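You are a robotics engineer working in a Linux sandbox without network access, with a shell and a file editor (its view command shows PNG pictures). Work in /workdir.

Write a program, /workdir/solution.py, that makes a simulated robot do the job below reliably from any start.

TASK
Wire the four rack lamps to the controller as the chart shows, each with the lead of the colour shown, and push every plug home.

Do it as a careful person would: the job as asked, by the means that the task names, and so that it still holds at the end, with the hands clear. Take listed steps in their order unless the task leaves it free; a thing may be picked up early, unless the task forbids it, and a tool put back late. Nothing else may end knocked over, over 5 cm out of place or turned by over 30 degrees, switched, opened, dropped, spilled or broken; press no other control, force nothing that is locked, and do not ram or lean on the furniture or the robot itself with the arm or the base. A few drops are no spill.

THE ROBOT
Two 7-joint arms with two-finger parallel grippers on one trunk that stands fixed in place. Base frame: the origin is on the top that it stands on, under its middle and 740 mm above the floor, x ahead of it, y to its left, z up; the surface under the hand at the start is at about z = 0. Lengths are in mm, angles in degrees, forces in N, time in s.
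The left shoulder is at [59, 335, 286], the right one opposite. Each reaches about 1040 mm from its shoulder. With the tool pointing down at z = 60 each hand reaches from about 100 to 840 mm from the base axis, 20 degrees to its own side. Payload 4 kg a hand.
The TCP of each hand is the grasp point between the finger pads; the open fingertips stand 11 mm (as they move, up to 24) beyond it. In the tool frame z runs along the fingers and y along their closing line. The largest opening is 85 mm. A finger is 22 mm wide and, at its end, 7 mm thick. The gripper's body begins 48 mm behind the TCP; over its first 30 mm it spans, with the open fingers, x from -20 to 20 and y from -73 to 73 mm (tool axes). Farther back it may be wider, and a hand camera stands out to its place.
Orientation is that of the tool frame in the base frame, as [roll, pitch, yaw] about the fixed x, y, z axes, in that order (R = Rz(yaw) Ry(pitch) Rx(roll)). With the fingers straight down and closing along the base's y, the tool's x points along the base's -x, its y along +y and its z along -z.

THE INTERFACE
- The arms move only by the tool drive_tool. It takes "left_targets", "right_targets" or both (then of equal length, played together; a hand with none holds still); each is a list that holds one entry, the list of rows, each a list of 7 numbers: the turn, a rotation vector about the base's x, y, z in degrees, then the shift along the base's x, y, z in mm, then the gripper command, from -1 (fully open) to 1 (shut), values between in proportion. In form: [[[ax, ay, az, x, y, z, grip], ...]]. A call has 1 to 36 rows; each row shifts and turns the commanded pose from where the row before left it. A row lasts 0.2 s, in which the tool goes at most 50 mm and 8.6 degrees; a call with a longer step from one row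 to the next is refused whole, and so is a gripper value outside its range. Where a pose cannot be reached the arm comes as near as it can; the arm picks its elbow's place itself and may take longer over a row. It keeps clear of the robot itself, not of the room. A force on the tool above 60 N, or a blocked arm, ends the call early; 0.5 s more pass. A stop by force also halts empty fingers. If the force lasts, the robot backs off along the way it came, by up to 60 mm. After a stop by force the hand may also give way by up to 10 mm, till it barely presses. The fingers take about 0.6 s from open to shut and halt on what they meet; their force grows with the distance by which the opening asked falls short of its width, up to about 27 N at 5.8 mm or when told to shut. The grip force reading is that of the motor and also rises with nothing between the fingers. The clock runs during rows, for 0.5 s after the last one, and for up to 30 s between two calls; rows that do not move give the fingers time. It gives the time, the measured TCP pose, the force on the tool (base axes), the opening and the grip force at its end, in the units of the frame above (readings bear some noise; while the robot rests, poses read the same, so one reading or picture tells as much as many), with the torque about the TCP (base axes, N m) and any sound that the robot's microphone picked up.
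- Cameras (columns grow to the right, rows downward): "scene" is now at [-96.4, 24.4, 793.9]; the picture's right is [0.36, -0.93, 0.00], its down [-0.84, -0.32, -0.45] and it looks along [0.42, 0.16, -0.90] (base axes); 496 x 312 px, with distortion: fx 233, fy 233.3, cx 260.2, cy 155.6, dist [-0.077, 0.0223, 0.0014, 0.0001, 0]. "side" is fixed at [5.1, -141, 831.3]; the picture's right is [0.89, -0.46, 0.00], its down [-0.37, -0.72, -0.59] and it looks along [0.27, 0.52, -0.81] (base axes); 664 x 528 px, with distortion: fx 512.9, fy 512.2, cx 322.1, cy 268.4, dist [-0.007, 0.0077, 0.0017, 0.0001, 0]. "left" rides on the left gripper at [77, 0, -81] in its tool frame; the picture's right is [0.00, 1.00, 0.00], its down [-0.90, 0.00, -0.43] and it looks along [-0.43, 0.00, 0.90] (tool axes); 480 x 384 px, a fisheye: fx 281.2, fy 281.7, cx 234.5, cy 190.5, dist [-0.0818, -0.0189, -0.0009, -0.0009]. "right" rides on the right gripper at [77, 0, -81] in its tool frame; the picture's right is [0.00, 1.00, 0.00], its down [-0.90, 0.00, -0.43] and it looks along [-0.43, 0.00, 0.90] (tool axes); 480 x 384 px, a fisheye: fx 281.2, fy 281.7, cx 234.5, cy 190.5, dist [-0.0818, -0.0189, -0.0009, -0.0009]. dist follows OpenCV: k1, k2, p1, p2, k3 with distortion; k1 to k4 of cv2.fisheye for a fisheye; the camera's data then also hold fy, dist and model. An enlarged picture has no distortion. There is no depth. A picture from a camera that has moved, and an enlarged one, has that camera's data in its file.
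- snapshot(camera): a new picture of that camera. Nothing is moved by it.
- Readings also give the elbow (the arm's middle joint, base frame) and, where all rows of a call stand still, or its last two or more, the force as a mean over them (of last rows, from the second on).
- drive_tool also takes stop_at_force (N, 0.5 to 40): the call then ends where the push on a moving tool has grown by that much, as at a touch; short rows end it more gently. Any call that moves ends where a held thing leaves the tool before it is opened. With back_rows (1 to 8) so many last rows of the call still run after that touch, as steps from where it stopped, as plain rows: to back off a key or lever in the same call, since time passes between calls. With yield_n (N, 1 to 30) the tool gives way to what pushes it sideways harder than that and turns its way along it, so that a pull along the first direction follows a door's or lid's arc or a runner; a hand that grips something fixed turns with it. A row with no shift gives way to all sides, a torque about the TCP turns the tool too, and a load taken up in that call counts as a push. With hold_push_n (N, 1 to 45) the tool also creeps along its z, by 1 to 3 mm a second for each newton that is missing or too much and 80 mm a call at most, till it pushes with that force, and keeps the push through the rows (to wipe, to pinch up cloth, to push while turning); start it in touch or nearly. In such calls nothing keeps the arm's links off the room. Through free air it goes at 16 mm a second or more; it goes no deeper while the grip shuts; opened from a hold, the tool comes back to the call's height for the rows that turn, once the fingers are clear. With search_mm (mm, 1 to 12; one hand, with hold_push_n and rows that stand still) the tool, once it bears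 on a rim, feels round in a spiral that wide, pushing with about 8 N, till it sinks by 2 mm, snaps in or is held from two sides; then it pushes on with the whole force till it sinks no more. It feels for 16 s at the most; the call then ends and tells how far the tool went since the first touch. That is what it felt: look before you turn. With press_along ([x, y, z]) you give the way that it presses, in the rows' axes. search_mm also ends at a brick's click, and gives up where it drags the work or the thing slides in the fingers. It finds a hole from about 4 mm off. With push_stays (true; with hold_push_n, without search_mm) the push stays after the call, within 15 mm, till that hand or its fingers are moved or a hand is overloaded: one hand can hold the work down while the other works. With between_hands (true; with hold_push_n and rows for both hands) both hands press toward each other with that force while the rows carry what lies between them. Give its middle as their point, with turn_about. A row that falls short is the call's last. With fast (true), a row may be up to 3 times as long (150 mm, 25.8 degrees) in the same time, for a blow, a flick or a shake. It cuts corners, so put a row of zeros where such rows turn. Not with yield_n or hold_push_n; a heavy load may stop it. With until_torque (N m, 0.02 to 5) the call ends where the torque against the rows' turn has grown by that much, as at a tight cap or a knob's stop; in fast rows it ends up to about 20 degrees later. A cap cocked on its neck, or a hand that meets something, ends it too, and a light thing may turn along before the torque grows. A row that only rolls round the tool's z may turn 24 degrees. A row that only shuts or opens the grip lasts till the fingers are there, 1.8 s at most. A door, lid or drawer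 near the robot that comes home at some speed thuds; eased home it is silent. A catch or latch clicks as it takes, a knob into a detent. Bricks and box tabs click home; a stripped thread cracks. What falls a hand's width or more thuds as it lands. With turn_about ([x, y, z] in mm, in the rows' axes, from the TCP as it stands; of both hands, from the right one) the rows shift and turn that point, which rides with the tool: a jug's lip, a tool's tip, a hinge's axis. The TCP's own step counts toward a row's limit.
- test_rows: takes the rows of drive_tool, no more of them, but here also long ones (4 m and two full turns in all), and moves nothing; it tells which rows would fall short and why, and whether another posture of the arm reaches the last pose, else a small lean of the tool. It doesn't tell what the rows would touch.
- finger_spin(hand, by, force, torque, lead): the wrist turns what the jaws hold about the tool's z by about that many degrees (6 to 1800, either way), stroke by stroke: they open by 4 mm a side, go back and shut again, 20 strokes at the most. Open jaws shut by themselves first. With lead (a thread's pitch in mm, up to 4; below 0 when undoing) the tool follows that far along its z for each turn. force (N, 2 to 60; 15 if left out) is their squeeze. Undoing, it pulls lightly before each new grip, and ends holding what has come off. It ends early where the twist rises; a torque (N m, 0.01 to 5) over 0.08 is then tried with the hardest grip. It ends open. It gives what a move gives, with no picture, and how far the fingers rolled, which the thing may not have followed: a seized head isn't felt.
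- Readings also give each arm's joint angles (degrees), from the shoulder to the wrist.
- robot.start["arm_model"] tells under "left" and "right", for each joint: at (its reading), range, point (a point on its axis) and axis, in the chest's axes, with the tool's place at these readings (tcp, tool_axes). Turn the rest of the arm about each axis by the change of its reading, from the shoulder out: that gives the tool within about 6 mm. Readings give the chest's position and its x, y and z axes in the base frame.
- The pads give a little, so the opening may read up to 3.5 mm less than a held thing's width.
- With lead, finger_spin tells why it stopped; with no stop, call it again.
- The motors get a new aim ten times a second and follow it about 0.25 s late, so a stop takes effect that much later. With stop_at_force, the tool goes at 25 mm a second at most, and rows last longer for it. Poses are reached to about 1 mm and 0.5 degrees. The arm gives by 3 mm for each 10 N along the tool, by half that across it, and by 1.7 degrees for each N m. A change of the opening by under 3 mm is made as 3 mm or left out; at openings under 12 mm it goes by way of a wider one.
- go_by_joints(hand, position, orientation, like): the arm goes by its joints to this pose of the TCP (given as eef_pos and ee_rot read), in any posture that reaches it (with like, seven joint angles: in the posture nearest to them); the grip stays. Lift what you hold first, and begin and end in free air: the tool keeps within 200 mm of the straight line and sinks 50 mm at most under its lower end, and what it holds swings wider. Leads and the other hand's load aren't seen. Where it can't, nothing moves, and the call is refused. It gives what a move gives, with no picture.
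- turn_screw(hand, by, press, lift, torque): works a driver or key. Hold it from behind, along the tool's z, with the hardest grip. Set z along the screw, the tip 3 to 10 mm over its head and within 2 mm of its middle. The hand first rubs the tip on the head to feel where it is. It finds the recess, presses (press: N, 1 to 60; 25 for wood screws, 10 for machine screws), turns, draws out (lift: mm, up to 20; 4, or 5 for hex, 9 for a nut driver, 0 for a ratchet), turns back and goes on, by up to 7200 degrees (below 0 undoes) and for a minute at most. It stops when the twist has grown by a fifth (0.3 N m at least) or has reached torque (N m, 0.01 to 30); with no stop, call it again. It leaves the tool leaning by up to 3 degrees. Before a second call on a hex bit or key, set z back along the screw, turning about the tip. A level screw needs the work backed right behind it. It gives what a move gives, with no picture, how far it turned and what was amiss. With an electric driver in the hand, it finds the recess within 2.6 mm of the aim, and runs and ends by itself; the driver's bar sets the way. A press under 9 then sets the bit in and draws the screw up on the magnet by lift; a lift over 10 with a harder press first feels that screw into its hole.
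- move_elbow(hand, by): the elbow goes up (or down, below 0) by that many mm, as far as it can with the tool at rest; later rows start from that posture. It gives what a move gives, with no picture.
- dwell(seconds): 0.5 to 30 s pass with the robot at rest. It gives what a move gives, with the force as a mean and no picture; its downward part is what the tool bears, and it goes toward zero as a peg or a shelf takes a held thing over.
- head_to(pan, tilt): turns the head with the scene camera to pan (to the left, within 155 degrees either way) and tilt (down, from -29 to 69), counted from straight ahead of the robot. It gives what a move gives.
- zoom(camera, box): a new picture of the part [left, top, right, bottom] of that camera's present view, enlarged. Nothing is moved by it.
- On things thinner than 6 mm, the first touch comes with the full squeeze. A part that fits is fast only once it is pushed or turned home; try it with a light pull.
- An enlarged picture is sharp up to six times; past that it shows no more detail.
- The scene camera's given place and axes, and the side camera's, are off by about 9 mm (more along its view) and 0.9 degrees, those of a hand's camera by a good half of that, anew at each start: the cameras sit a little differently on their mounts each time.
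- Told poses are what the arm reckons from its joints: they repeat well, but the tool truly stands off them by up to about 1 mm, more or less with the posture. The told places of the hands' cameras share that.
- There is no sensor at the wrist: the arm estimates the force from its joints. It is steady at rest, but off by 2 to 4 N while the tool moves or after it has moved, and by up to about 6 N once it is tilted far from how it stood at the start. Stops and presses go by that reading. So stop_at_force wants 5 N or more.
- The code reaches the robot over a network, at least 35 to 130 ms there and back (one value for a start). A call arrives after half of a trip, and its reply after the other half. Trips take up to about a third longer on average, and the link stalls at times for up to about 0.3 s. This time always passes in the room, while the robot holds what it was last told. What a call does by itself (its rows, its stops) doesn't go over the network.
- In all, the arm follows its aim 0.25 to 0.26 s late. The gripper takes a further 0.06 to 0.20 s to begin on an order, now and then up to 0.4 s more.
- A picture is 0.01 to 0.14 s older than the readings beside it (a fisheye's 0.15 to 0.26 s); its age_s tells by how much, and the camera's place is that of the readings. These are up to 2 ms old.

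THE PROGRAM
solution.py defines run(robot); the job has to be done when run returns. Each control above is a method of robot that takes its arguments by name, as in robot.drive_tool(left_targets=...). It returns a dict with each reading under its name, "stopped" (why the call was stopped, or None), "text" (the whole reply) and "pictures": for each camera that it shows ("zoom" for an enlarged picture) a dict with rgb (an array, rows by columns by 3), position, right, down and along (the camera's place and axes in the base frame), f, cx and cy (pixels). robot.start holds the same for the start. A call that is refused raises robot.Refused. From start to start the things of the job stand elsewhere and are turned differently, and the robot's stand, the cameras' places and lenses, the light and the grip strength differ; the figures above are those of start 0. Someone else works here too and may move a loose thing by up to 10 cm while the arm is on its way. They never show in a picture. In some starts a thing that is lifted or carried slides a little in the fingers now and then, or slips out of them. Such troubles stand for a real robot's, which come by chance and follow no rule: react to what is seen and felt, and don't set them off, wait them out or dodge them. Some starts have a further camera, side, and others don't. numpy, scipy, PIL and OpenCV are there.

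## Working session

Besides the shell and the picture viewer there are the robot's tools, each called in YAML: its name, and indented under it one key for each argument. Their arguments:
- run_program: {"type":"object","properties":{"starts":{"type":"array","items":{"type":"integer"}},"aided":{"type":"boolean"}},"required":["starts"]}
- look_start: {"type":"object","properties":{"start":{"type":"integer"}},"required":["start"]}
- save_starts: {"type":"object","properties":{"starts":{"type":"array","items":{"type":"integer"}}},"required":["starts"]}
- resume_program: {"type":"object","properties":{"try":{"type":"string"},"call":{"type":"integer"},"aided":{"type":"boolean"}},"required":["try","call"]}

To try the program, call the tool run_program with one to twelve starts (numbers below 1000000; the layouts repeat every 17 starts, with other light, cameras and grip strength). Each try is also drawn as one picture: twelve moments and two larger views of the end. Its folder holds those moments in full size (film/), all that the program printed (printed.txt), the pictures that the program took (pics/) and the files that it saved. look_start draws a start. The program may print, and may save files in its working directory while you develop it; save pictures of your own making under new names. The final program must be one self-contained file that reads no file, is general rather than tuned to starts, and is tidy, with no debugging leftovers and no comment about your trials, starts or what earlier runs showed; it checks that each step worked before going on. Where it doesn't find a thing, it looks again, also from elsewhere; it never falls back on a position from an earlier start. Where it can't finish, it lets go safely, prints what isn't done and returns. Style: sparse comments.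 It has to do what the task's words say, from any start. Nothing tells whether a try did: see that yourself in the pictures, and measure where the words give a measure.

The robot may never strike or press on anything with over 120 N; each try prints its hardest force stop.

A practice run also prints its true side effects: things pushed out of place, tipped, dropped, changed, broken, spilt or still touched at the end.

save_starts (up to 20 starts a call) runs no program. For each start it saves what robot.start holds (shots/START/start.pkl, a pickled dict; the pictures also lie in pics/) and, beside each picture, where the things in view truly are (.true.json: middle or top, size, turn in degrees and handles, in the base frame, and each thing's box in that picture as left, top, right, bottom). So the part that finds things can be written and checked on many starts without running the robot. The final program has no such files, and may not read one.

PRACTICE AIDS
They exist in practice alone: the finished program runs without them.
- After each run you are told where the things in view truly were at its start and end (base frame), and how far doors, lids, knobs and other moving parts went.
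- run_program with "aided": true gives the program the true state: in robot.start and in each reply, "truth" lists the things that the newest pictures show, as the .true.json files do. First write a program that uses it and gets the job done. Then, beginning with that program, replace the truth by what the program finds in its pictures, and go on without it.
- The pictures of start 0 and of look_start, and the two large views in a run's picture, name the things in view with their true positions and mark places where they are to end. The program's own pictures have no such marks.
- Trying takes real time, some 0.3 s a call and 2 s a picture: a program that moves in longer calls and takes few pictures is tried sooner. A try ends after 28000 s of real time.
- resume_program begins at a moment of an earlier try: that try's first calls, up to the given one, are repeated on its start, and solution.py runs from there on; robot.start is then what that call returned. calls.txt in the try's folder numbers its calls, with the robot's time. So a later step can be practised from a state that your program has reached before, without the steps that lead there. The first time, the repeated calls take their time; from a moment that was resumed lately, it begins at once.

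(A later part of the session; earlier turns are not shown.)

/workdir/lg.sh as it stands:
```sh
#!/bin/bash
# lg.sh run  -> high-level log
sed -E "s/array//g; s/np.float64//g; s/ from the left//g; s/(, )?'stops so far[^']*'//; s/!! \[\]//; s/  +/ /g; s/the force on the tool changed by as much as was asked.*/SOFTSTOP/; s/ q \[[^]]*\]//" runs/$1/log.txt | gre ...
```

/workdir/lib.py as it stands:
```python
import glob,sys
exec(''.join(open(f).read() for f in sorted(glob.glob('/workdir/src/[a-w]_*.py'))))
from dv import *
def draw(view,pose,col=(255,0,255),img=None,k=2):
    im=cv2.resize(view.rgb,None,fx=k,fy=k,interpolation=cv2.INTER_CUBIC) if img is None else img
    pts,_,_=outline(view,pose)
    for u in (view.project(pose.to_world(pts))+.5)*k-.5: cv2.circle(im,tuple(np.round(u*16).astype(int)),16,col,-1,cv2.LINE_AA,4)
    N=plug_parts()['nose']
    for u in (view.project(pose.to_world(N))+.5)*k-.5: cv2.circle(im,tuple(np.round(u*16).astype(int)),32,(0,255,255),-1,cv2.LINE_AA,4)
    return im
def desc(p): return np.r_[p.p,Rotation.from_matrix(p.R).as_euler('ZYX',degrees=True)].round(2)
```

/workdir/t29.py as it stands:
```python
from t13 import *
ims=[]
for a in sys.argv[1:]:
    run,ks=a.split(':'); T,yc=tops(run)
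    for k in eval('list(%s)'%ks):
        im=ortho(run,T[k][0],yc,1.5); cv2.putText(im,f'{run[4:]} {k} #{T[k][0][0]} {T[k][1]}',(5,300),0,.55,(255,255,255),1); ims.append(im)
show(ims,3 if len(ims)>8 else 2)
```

```bash
cd /workdir && awk '/LEAD yellow 2/{f=1} f{print} /LEAD yellow 1/&&f{exit}' runs/018_start30/log.txt | sed -E 's/ q \[[^]]*\]//; s/  +/ /g' | cut -c1-230 | tail -42; ./lg.sh 018_start30 170 | awk '/LEAD red 1/{n++} n==2{print} /LEAD yellow/{exit}' | grep -v route
```

```text
 #281 dr r t=597 [375.0, -200.4, 59.6] [-180, 11, -180] F [-8.3, -0.9, -1.8] g 14.7 
 push -1.0 [-8. -1. -1.] 2 False
 #282 dr r t=600 [375.3, -200.7, 58.5] [-180, 11, -179] F [-8.0, 0.3, -2.6] g 14.7 
 push -0.8 [-8. 0. -2.] 2 False
 #283 dr r t=603 [375.9, -200.9, 57.6] [-180, 10, -179] F [-11.3, 0.1, -3.1] g 15.3 
 push -0.3 [-11. 0. -2.] 3 False
 #284 dr r t=606 [376.9, -201.1, 56.1] [-180, 10, -179] F [-8.1, 1.4, -5.0] g 15.3 
 push 0.7 [-8. 1. -4.] 3 False
 #285 dr r t=608 [378.6, -201.3, 53.4] [-180, 10, -180] F [-10.5, 0.4, -7.5] g 15.3 
 push 2.3 [-10. 0. -7.] 4 False
 #286 dr r t=612 [379.9, -201.1, 50.9] [-180, 10, -179] F [-11.2, 1.6, -8.1] g 15.3 
 push 3.6 [-11. 2. -7.] 4 False
 #287 dr r t=615 [381.6, -200.5, 49.3] [-180, 10, -180] F [-13.8, 1.0, -10.7] g 15.3 
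 push 5.2 [-13. 1. -10.] 4 False
 #288 dr r t=618 [385.5, -200.4, 50.0] [-180, 10, -179] F [-16.6, -0.4, -6.3] g 14.7 
 push 9.1 [-16. -0. -5.] 4 False
 #289 dr r t=621 [387.0, -200.3, 49.0] [-180, 9, -180] F [-20.9, 2.1, -7.1] g 14.7 
 push 10.4 [-20. 2. -6.] 4 False
 #290 dr r t=624 [388.2, -200.2, 48.0] [-180, 9, -180] F [-24.8, 1.9, -10.0] g 14.7 
 push 11.6 [-24. 2. -9.] 5 False
 #291 dr r t=627 [389.0, -200.3, 47.3] [-180, 9, -179] F [-22.8, 1.3, -10.6] g 14.7 
 push 12.4 [-22. 1. -10.] 5 False
 #292 dr r t=631 [391.7, -199.9, 45.2] [-180, 9, -180] F [-21.1, 0.0, -17.1] g 14.7 
 push 15.1 [-21. 0. -16.] 5 False
 #293 dr r t=634 [395.4, -200.4, 43.7] [-179, 9, -179] F [-21.4, 0.8, -18.8] g 14.7 
 push 18.7 [-21. 1. -18.] 5 False
 #294 dr r t=638 [397.9, -200.0, 43.4] [-180, 8, -180] F [-21.5, 0.1, -16.7] g 15.3 
 push 21.1 [-21. 0. -16.] 5 False
 #295 dr r t=639 [391.8, -199.8, 49.3] [-180, 10, -180] F [-9.2, 0.1, -10.9] g 14.7 
 #296 dr r t=641 [391.6, -199.3, 52.0] [-180, 10, -180] F [-0.3, -2.5, -1.4] g 30.9 
 #297 dr r t=642 [389.7, -198.1, 97.4] [180, 11, -180] F [0.9, -1.2, -2.9] g 30.9 
 #298 zoom right (480, 480) 980
 check lamp 3 from the left [-6.7 0.1 -0. 1.8 -0. -0.4] 0.22 0.48
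 #299 dr r t=644 [387.0, -198.7, 189.6] [180, 11, 180] F [-1.4, -0.3, -1.3] g 30.9 
 route right [] False [390] 0.3
 #300 dr r t=647 [460.3, -430.4, 388.9] [180, 0, 120] F [-0.8, 0.6, -1.5] g 30.9 
 #301 zoom scene (312, 496) 839
 #302 zoom scene (312, 496) 843
 #303 zoom scene (312, 496) 724
 #304 zoom scene (312, 496) 728
PLUGS [('y', 422, -241, -32, 0.92), ('y', 418, -208, -8, 0.91), ('g', 385, 11, -112, 0.95), ('g', 348, 29, -128, 0.94)]
LEAD yellow 1
LEAD red 1
PLAN red move left cost 14.5 2.5 behind 38 held [ 0. 0. 18.] open 20 [ 346. 165. 24. -112. 0. -180.] [310. 123. 8. 8. 0. 0.]
PLAN red move left cost 8.1 3.0 behind 0 held [-13. 0. 24.] open 20 [ 346. 179. 28. -112. 12. 180.] [294. 123. 9. 68. 0. 0.]
 grip gap 15.3 34.5 [0.1 0.7 0.5]
PLUGS [('r', 363, 114, 24, 0.91), ('y', 255, 55, -64, 0.81), ('y', 239, 61, -88, 0.8), ('g', 385, 10, -112, 0.95), ('g', 350, 30, -120, 0.94)]
LEAD red 2
PLAN red move right cost 7.5 0.0 behind 0 held [-5. 0. 22.] open 31 [ 354. 110. 28. -156. 12. -180.] [310. 139. 9. 24. 0. 0.]
PLAN red move right cost 5.6 0.0 behind 0 held [-5. 0. 20.] open 31 [ 352. 112. 27. -154. 3. -180.] [294. 139. 9. 66. 0. 0.]
 grip gap 14.7 34.5 [ 0.1 -0.1 -0.2]
PLUGS [('r', 352, 85, 0, 0.91), ('y', 239, 62, -88, 0.84), ('y', 255, 54, -64, 0.83), ('g', 385, 10, -112, 0.95), ('g', 348, 29, -128, 0.94)]
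LEAD red 3
PLAN red move right cost 7.3 0.0 behind 0 held [-5. 0. 22.] open 31 [342. 85. 28. 180. 12. 180.] [310. 123. 9. 0. 0. 0.]
PLAN red move right cost 3.8 0.0 behind 0 held [-5. 0. 22.] open 31 [338. 85. 28. 179. 12. 180.] [310. 139. 9. -1. 0. 0.]
 grip gap 15.3 34.6 [ 0.2 -0.3 -0.3]
PLUGS [('r', 315, 138, 0, 0.91), ('y', 238, 60, -88, 0.84), ('y', 253, 54, -64, 0.82), ('g', 385, 11, -112, 0.95), ('g', 348, 29, -128, 0.94)]
LEAD red 4
PLAN red port 1 right cost 5.4 0.0 behind 0 held [-5. 0. 22.] open 31 [306. 138. 28. 180. 12. 180.] 
PLAN red port 1 right cost 0.4 0.0 behind 0 held [-5. 0. 22.] open 31 [ 302. 138. 28. -180. 12. -180.] 
 grip gap 14.7 34.4 [0. 0.2 0.1]
 held [ 0.7 0.3 -0.2 0. 0.4 0. ] 0.98 gap 14.7
 #233 dr r t=456 [397.4, 77.0, 65.9] [-180, 12, -180] F [-8.0, -1.3, -2.6] g 14.7 !! ['heard: snap']
 check port 1 [0.8 0.7 0.1 0.1 0.1 0.2] 0.94 1.0
PLUGS [('y', 239, 60, -80, 0.84), ('y', 253, 54, -64, 0.82), ('g', 385, 10, -112, 0.95), ('g', 348, 29, -128, 0.94)]
LEAD yellow 1
```

```bash
cd /workdir && python3 t29.py '018_start30:[5,6,7,8,9,10,11,12]'
```

```text
(no output)
```

View /workdir/v/m.png

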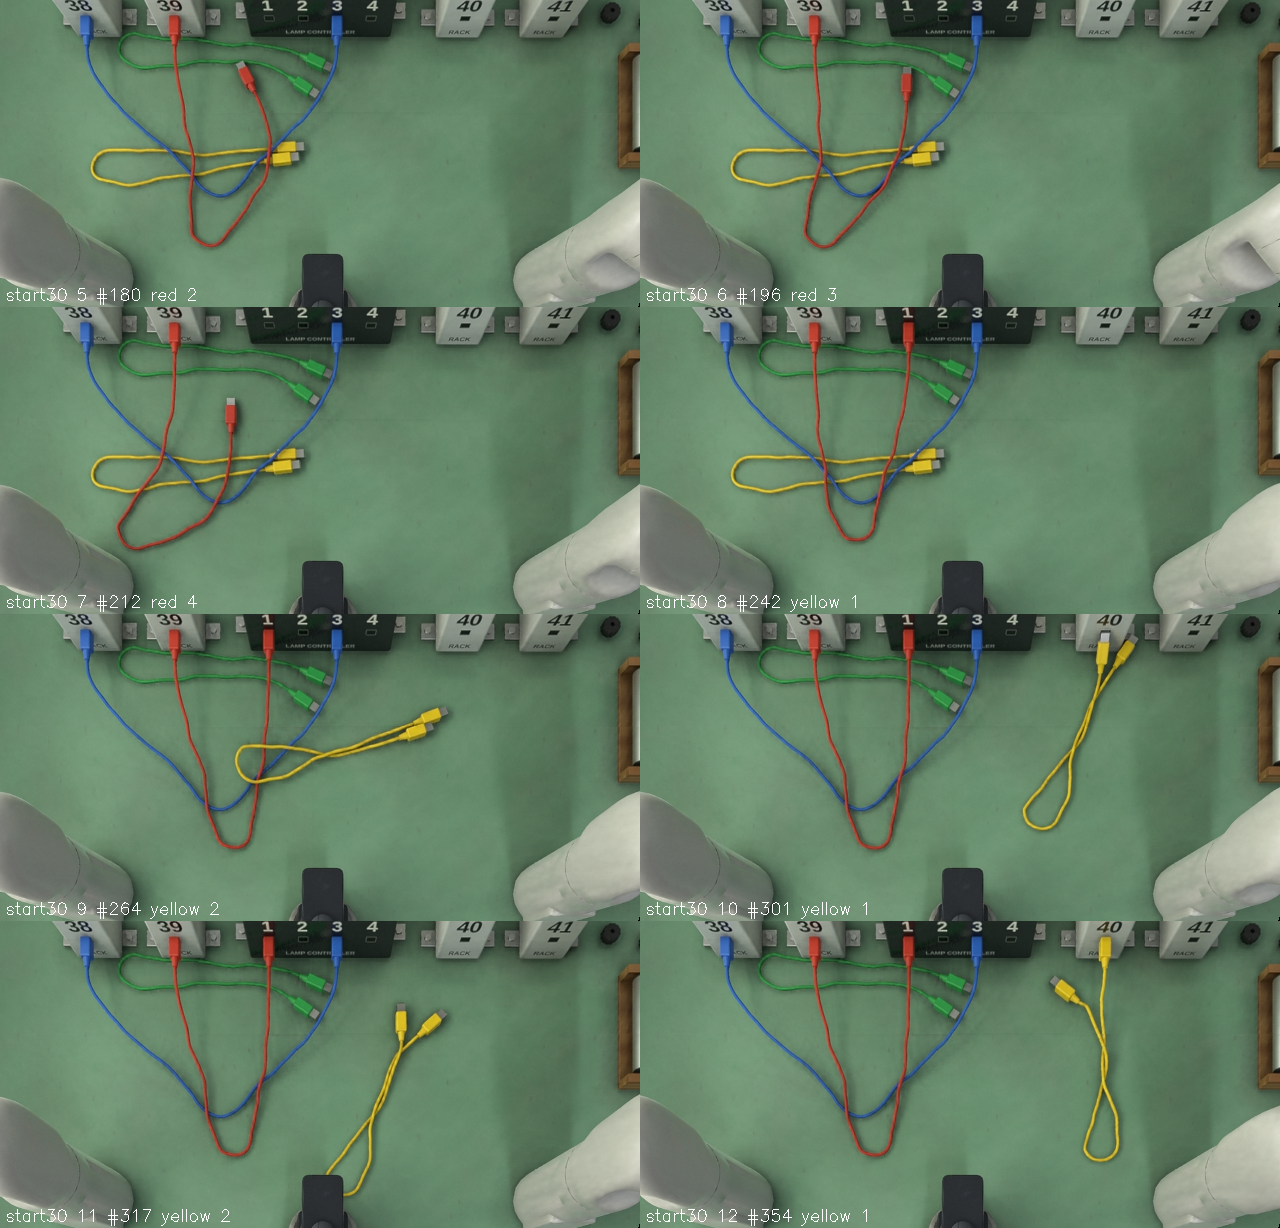

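```bash
cd /workdir && awk '/LEAD yellow 2/{f=1} f{print} /LEAD yellow 1/&&f{exit}' runs/018_start30/log.txt | sed -E 's/ q \[[^]]*\]//; s/  +/ /g' | cut -c1-200 | head -32; cat t25.py; python3 t25.py 018_start30 276 298; ls runs/018_start30/p27*.pkl
```

```text
LEAD yellow 2
PLAN yellow lamp 3 from the left right cost 10.7 5.1 behind 0 held [-13. 0. 25.] open 31 [ 296. -124. 30. 108. 6. 180.] 
 route right [] True [190] 4.1
 #268 go r t=573 [294.5, -120.8, 189.7] [-180, 6, 108] F [-0.2, -1.4, -1.1] g 44.4 
 #269 dr r t=576 [295.4, -121.1, 95.1] [180, 6, 108] F [-1.0, -0.8, -1.2] g 31.2 
 #270 zoom right (480, 480) 715
 locate yellow [ 296.5 -134.4 12. -71.6 4.5 -1.2] 0.87 0.85
 locate yellow [ 318.9 -157.2 9.5 -69.2 -0.5 -1.9] 0.9 0.87
PLAN yellow lamp 3 from the left right cost 4.9 4.2 behind 0 held [-13. 0. 20.] open 31 [ 292. -122. 32. 108. 2. 180.] 
 #271 dr r t=577 [291.7, -121.2, 63.7] [180, 2, 108] F [0.1, -1.1, -0.7] g 31.2 
 #272 dr r t=580 [292.5, -121.3, 30.4] [180, 1, 108] F [0.1, -1.8, -0.7] g 31.2 
 #273 dr r t=581 [292.7, -121.0, 31.3] [180, 1, 108] F [-0.1, -1.0, 0.8] g 15.3 
 grip gap 15.3 34.6 [-0.5 -0.6 -0.3]
 #274 dr r t=582 [293.5, -119.5, 48.9] [180, 1, 108] F [-1.0, -0.2, -1.7] g 15.3 
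 #275 dr r t=590 [364.3, -198.0, 62.5] [180, 6, -180] F [-0.8, -1.2, -0.5] g 15.3 
 #276 dr r t=591 [367.7, -198.8, 62.4] [180, 6, -180] F [-1.0, -1.1, -1.9] g 15.3 
 #277 zoom right (480, 480) 839
 held [ 0.6 0.1 0.1 -0.4 5.5 -0. ] 0.68 gap 15.3
 mouth True [-0.2 -0.04 -0.27]
 #278 dr r t=592 [373.7, -198.7, 60.7] [-180, 11, -180] F [-0.4, -0.9, -1.7] g 15.3 
 #279 dr r t=593 [372.4, -199.4, 60.9] [-180, 11, -180] F [-0.5, -0.1, -0.9] g 15.3 
 #280 dr r t=595 [374.0, -200.2, 59.9] [-180, 11, -179] F [-6.8, -0.3, -0.4] g 15.3 
 push -2.0 [-6. -0. 0.] 1 False
 #281 dr r t=597 [375.0, -200.4, 59.6] [-180, 11, -180] F [-8.3, -0.9, -1.8] g 14.7 
 push -1.0 [-8. -1. -1.] 2 False
 #282 dr r t=600 [375.3, -200.7, 58.5] [-180, 11, -179] F [-8.0, 0.3, -2.6] g 14.7 
 push -0.8 [-8. 0. -2.] 2 False
 #283 dr r t=603 [375.9, -200.9, 57.6] [-180, 10, -179] F [-11.3, 0.1, -3.1] g 15.3 
 push -0.3 [-11. 0. -2.] 3 False
 #284 dr r t=606 [376.9, -201.1, 56.1] [-180, 10, -179] F [-8.1, 1.4, -5.0] g 15.3 
 push 0.7 [-8. 1. -4.] 3 False
 #285 dr r t=608 [378.6, -201.3, 53.4] [-180, 10, -180] F [-10.5, 0.4, -7.5] g 15.3 
from lib import *
run=sys.argv[1]; ims=[]
for n in map(int,sys.argv[2:]):
    d=load(f'runs/{run}/p{n:03d}.pkl'); im=d['picture']['rgb'].copy(); cv2.putText(im,str(n),(5,15),0,.5,(255,255,255),1); ims.append(im)
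show(ims,3)
runs/018_start30/p270.pkl
runs/018_start30/p277.pklTraceback (most recent call last):
  File "/workdir/t25.py", line 4, in <module>
    d=load(f'runs/{run}/p{n:03d}.pkl'); im=d['picture']['rgb'].copy(); cv2.putText(im,str(n),(5,15),0,.5,(255,255,255),1); ims.append(im)
  File "/workdir/dv.py", line 4, in load
    d=pickle.load(open(f,'rb')); d['picture']['rgb']=np.ascontiguousarray(cv2.imdecode(d['picture']['rgb'],1)[...,::-1]); d['file']=f; return d
                  ~~~~^^^^^^^^
FileNotFoundError: [Errno 2] No such file or directory: 'runs/018_start30/p276.pkl'
```

```bash
cd /workdir && python3 t25.py 018_start30 270 277 298; grep -h "  held" runs/01[68]_*/log.txt | tr -d '[]' | awk '{printf "%s/%s/%s ", $4,$6,$8} END{print ""}'
```

```text
-0.3/-2.2/0.98 -0.6/-1.5/0.98 -0.3/-2.1/0.98 -0.2/-1.5/0.99 -1./-0.8/0.9 -1.5/-0.7/0.88 -0.5/-1.1/0.97 0.3/-0.6/0.99 -0.1/-0.6/0.82 -0.1/-0.5/0.95 -0.5/-0.2/0.98 -0.5/-0.6/0.98 -0.5/-0.4/0.87 -0.2/-1./0.91 0.4/4.2/1.0 -0.4/5.2/0.94 -0.8/-4./0.95 -0.5/-1.5/0.93 -0.7/-1.1/0.98 -0./-0.5/0.94 -0.7/-0.9/0.91 0.5/-3.5/0.95 -0.6/-2.3/0.79 -1./-2.9/0.86 -0.4/-3.6/0.94 -0.1/-1./0.98 -0.3/-1.6/0.94 -0.7/-5.1/0.94 0.3/0.5/0.89 0./-0./0.85 -0.3/1.5/0.96 -1.9/-3./0.99 -0.8/-0.8/0.94 -0.7/-1.1/0.99 -0.5/-2.2/0.94 0./-1.2/0.95 -0.3/-0.2/0.85 -0.8/-2.5/0.83 0.3/-4.3/0.98 -0.5/-1./0.97 -0.4/0.8/0.98 -0.3/-0.2/0.97 -0.6/1./0.9 -0.6/-1.2/0.95 -0.5/-2.6/0.79 -0.5/2.1/0.86 0.3/-1.4/0.96 -0.1/-1.4/0.98 -0.2/-0.9/0.95 -0.6/-2.6/0.97 0.5/2.5/0.61 -0.2/-0.3/0.93 -0.3/0.2/0.92 -0.5/-0.8/0.99 -0.2/-0.3/0.92 -0.3/-2.5/0.86 0.4/-0.6/0.75 -0.5/0.2/0.93 -0.2/-1.6/0.99 -1./-2.2/1.0 -0.5/-0.7/0.99 -0.5/-1./1.0 -1.2/-0.4/0.87 -0.4/-0.5/0.84 -0.2/-0.7/0.84 -0.1/11.9/0.97 -0.1/-2.5/0.87 0.1/-2.3/0.89 0.2/-0.6/0.9 1.1/-0.1/0.97 0.6/-1.7/0.88 -0.3/-2./0.98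 -1.7/-0.9/0.95 0.6/-3./0.86 0.6/-1./0.86 -0.6/-2.9/1.0 -0.3/-1.3/0.98 0.2/0./0.94 -0.6/0./0.95 -0.4/1.3/0.82 -0.3/-1.5/0.8 -0.4/0.5/0.97 -0.2/-0.3/0.99 -0.1/0.2/0.99 -0.2/-1.1/0.91 0.1/0.2/0.95 -0.1/-1./0.94 -0.5/-1./0.8 -0.4/-0.5/0.77 -0.7/-0.8/0.98 -0.2/-0.4/0.78 -0.8/-0.2/0.99 -0.6/-0.3/0.99 -0.6/-2.4/0.99 -0.5/-3.1/0.91 -0.6/-1.2/0.87 -0.3/0.9/0.63 -0.4/-4./0.95 -0.3/-0.6/0.97 -0.8/-0.6/0.95 -0.3/1.5/0.92 -0.5/-0.9/0.98 0.1/-1.5/0.98 0.1/-0.3/0.98 0.2/-1.3/0.99 -0.3/-0.2/0.91 -0.7/-1.9/0.89 0.1/0.1/0.97 -0.3/-2.6/1.0 -0.6/-0.4/0.99 -0.7/-0.9/0.95 -0.9/-0.6/0.94 -0.2/-0.9/0.97 0.1/-0.7/0.87 -0.2/0.6/0.68 -1.5/-2./0.87 -1.8/-2.5/0.87 -2./-3.3/0.89 -0.4/0.2/0.93 -0.7/0.3/0.86 0.9/-0.9/0.97 -0.2/0.4/0.98 0.1/5.5/0.68 -0.9/0./0.87 0.5/-0.4/0.78 -0.3/3./0.98 0.3/0.6/0.96 -0.3/-0.8/0.98 -0.4/-0.8/0.97 0.2/0.2/1.0 -0.2/-3./0.89 -0.6/-0.8/0.87 -0.2/-0.9/0.98 -0.9/-0.5/0.84 0.4/-2.6/0.75 
```

View /workdir/v/m.png

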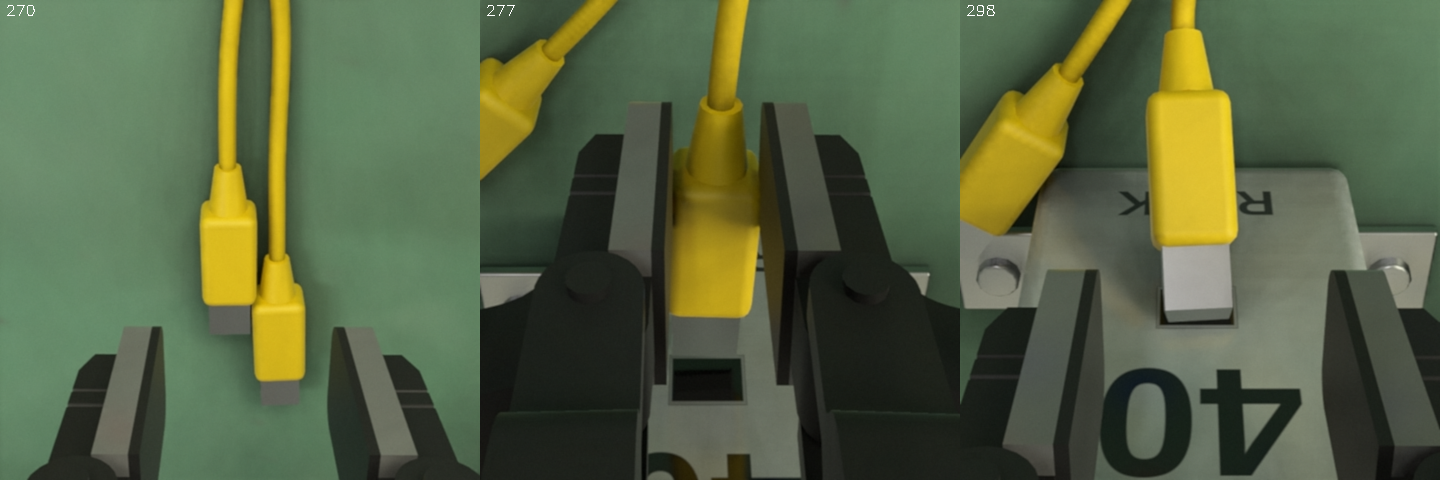

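```bash
cd /workdir && awk '/LEAD green 2/{f=1} f{print} /LEAD green 9/{exit}' runs/018_start22/log.txt | sed -E 's/ q \[[^]]*\]//; s/  +/ /g' | grep -v -E "route|zoom scene|#[0-9]+ (dr|go)[^!]*$" | cut -c1-210; grep -B6 "met something" runs/018_start22/log.txt | head -7 | sed -E 's/ q \[[^]]*\]//; s/  +/ /g' | cut -c1-210
```

```text
LEAD green 2
PLAN green move left cost 16.8 6.4 behind 38 held [ 0. 0. 18.] open 11 [ 266. -146. 24. -96. 0. -180.] [ 150. -129. 8. -96. 0. 0.]
 #311 zoom left (480, 480) 612
 locate green [ 262.3 -179.4 1.7 -90.3 6.7 -0.8] 0.91 0.99
 locate green [ 282. -172.6 7.3 -83.6 -1.4 4. ] 0.93 0.95
 locate green [ 282. -172.6 7.3 -83.5 -1.3 4. ] 0.9 0.95
PLAN green lamp 4 from the left left cost 8.8 3.6 behind 0 held [-5. 0. 24.] open 31 [ 281. -165. 31. 96. 7. 180.] 
 #314 zoom left (480, 480) 636
 locate green [ 281.9 -173.6 5.3 -83. -7. 1.5] 0.92 0.99
PLAN green lamp 4 from the left left cost 4.6 3.6 behind 0 held [-5. 0. 24.] open 31 [ 281. -165. 30. 97. 6. 180.] 
 #317 dr l t=723 [280.8, -164.6, 38.3] [180, 6, 97] F [-0.5, 3.3, 2.4] g 31.7 !! ["stopped in row 8 (left hand): the force on the tool changed by as much as was asked; the commanded pose now lies on the row's l
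>>> Trying again: the fingers met something on their way down.
PLUGS [('g', 264, -184, -88, 0.89), ('g', 283, -175, -88, 0.84)]
LEAD green 3
PLAN green move right cost 20.6 9.3 behind 38 held [-0. 0. 25.] open 11 [ 262. -136. 28. 84. 25. 170.] [ 150. -129. 8. -92. 0. 0.]
 #326 zoom right (480, 480) 587
 locate green [ 261.8 -186.1 5.2 -89.9 -4.7 0.2] 0.93 0.86
 locate green [ 281.4 -176. 6.4 -83.7 -2.4 2.2] 0.89 0.91
PLAN green move right cost 15.5 7.3 behind 38 held [ 0. -0. 23.] open 11 [ 259. -140. 28. 84. 15. 171.] [ 150. -129. 8. -94. 0. 0.]
 grip gap 3.6 22.9 [ 0.7 -0. -0.6]
PLUGS [('g', 152, -138, -104, 0.96), ('g', 280, -162, -80, 0.94)]
LEAD green 4
PLAN green lamp 4 from the left left cost 7.0 0.0 behind 0 held [-5. 0. 22.] open 31 [ 154. -128. 28. 76. 12. 180.] 
 #342 zoom left (480, 480) 619
 locate green [ 148.4 -138.7 1.9 -106.8 -11.8 0.4] 0.93 0.97
 locate green [ 148.4 -138.7 1.9 -106.9 -11.8 0.4] 0.96 0.96
>>> Trying again: the green lead is not where it was.
PLUGS [('g', 152, -138, -104, 0.96), ('g', 280, -162, -80, 0.94)]
LEAD green 5
PLAN green lamp 4 from the left left cost 13.0 0.0 behind 0 held [-5. 0. 22.] open 31 [ 154. -128. 28. 76. 12. 180.] 
 #350 zoom left (480, 480) 624
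 locate green [ 148.4 -138.9 1.8 -106.6 -11.7 0.5] 0.93 0.96
 locate green [ 148.4 -139. 1.7 -106.7 -11.7 0.4] 0.96 0.97
>>> Trying again: the green lead is not where it was.
PLUGS [('g', 152, -138, -104, 0.96), ('g', 280, -162, -80, 0.94)]
LEAD green 6
PLAN green port 4 from the left right cost 16.8 0.0 behind 0 held [-5. 0. 22.] open 31 [ 279. -153. 28. 100. 12. 180.] 
 #358 zoom right (480, 480) 613
 locate green [ 278.5 -165.6 1.8 -81.1 -10.8 0.6] 0.95 0.96
 locate green [ 278.5 -165.6 1.8 -81.1 -10.7 0.5] 0.92 0.96
PLAN green lamp 4 from the left right cost 18.5 1.1 behind 0 held [-5. 0. 24.] open 31 [ 157. -129. 29. 78. 12. -173.] 
 #361 zoom right (480, 480) 617
 locate green [ 147.9 -139.4 2.9 -105.5 -9.2 -0.1] 0.93 0.86
 locate green [ 147.9 -139.3 3. -105.5 -8.9 -0.3] 0.96 0.84
PLAN green lamp 4 from the left right cost 14.0 0.0 behind 0 held [-5. 0. 22.] open 31 [ 151. -128. 28. 74. 12. 180.] 
 grip gap 14.0 26.2 [ 0.1 -0.6 0. ]
>>> Trying again: the green plug lies on its side.
PLUGS [('g', 152, -138, -104, 0.96), ('g', 280, -162, -80, 0.94)]
LEAD green 7
PLAN green port 4 from the left right cost 10.8 0.0 behind 0 held [-5. 0. 22.] open 31 [ 279. -153. 28. 100. 12. 180.] 
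 #374 zoom right (480, 480) 609
 locate green [ 278.5 -164.9 2. -81.1 -10.7 0.5] 0.94 0.97
 locate green [ 278.5 -165. 2. -81.1 -10.7 0.5] 0.91 0.97
>>> Trying again: the green lead is not where it was.
PLUGS [('g', 152, -138, -104, 0.96), ('g', 280, -162, -80, 0.94)]
LEAD green 8
PLAN green port 4 from the left right cost 16.8 0.0 behind 0 held [-5. 0. 22.] open 31 [ 279. -153. 28. 100. 12. 180.] 
 #382 zoom right (480, 480) 610
 locate green [ 278.4 -165.2 1.9 -81.1 -10.4 0.4] 0.94 0.97
 locate green [ 278.4 -165.2 1.9 -81.1 -10.4 0.4] 0.91 0.97
>>> Trying again: the green lead is not where it was.
PLUGS [('g', 153, -138, -104, 0.96), ('g', 280, -162, -80, 0.94)]
LEAD green 9
 #196 zoom left (480, 480) 613
PLAN yellow hoist left cost 16.5 4.7 behind 286 held [ 0. 0. 25.] open 20 [248. 436. 26. -12. 15. 180.] [297. -69. 354. -12. -15. 0.]
 #197 dr l t=394 [255.8, 433.6, 57.2] [180, 15, -12] F [-0.2, 0.0, 2.5] g 20.2 
 #198 dr l t=395 [256.7, 434.7, 57.1] [-180, 15, -12] F [0.7, -0.9, 1.1] g 20.2 
 #199 dr l t=398 [250.1, 436.7, 30.1] [-180, 15, -12] F [0.3, -0.8, 4.6] g 20.2 !! ["stopped in row 8 (left hand): the force on the tool changed by as much as was asked; the commanded pose now lies on the row's
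 #200 dr l t=399 [250.3, 436.7, 30.9] [-180, 15, -12] F [0.7, -0.7, 3.0] g 20.2 
>>> Trying again: the fingers met something on their way down.
```

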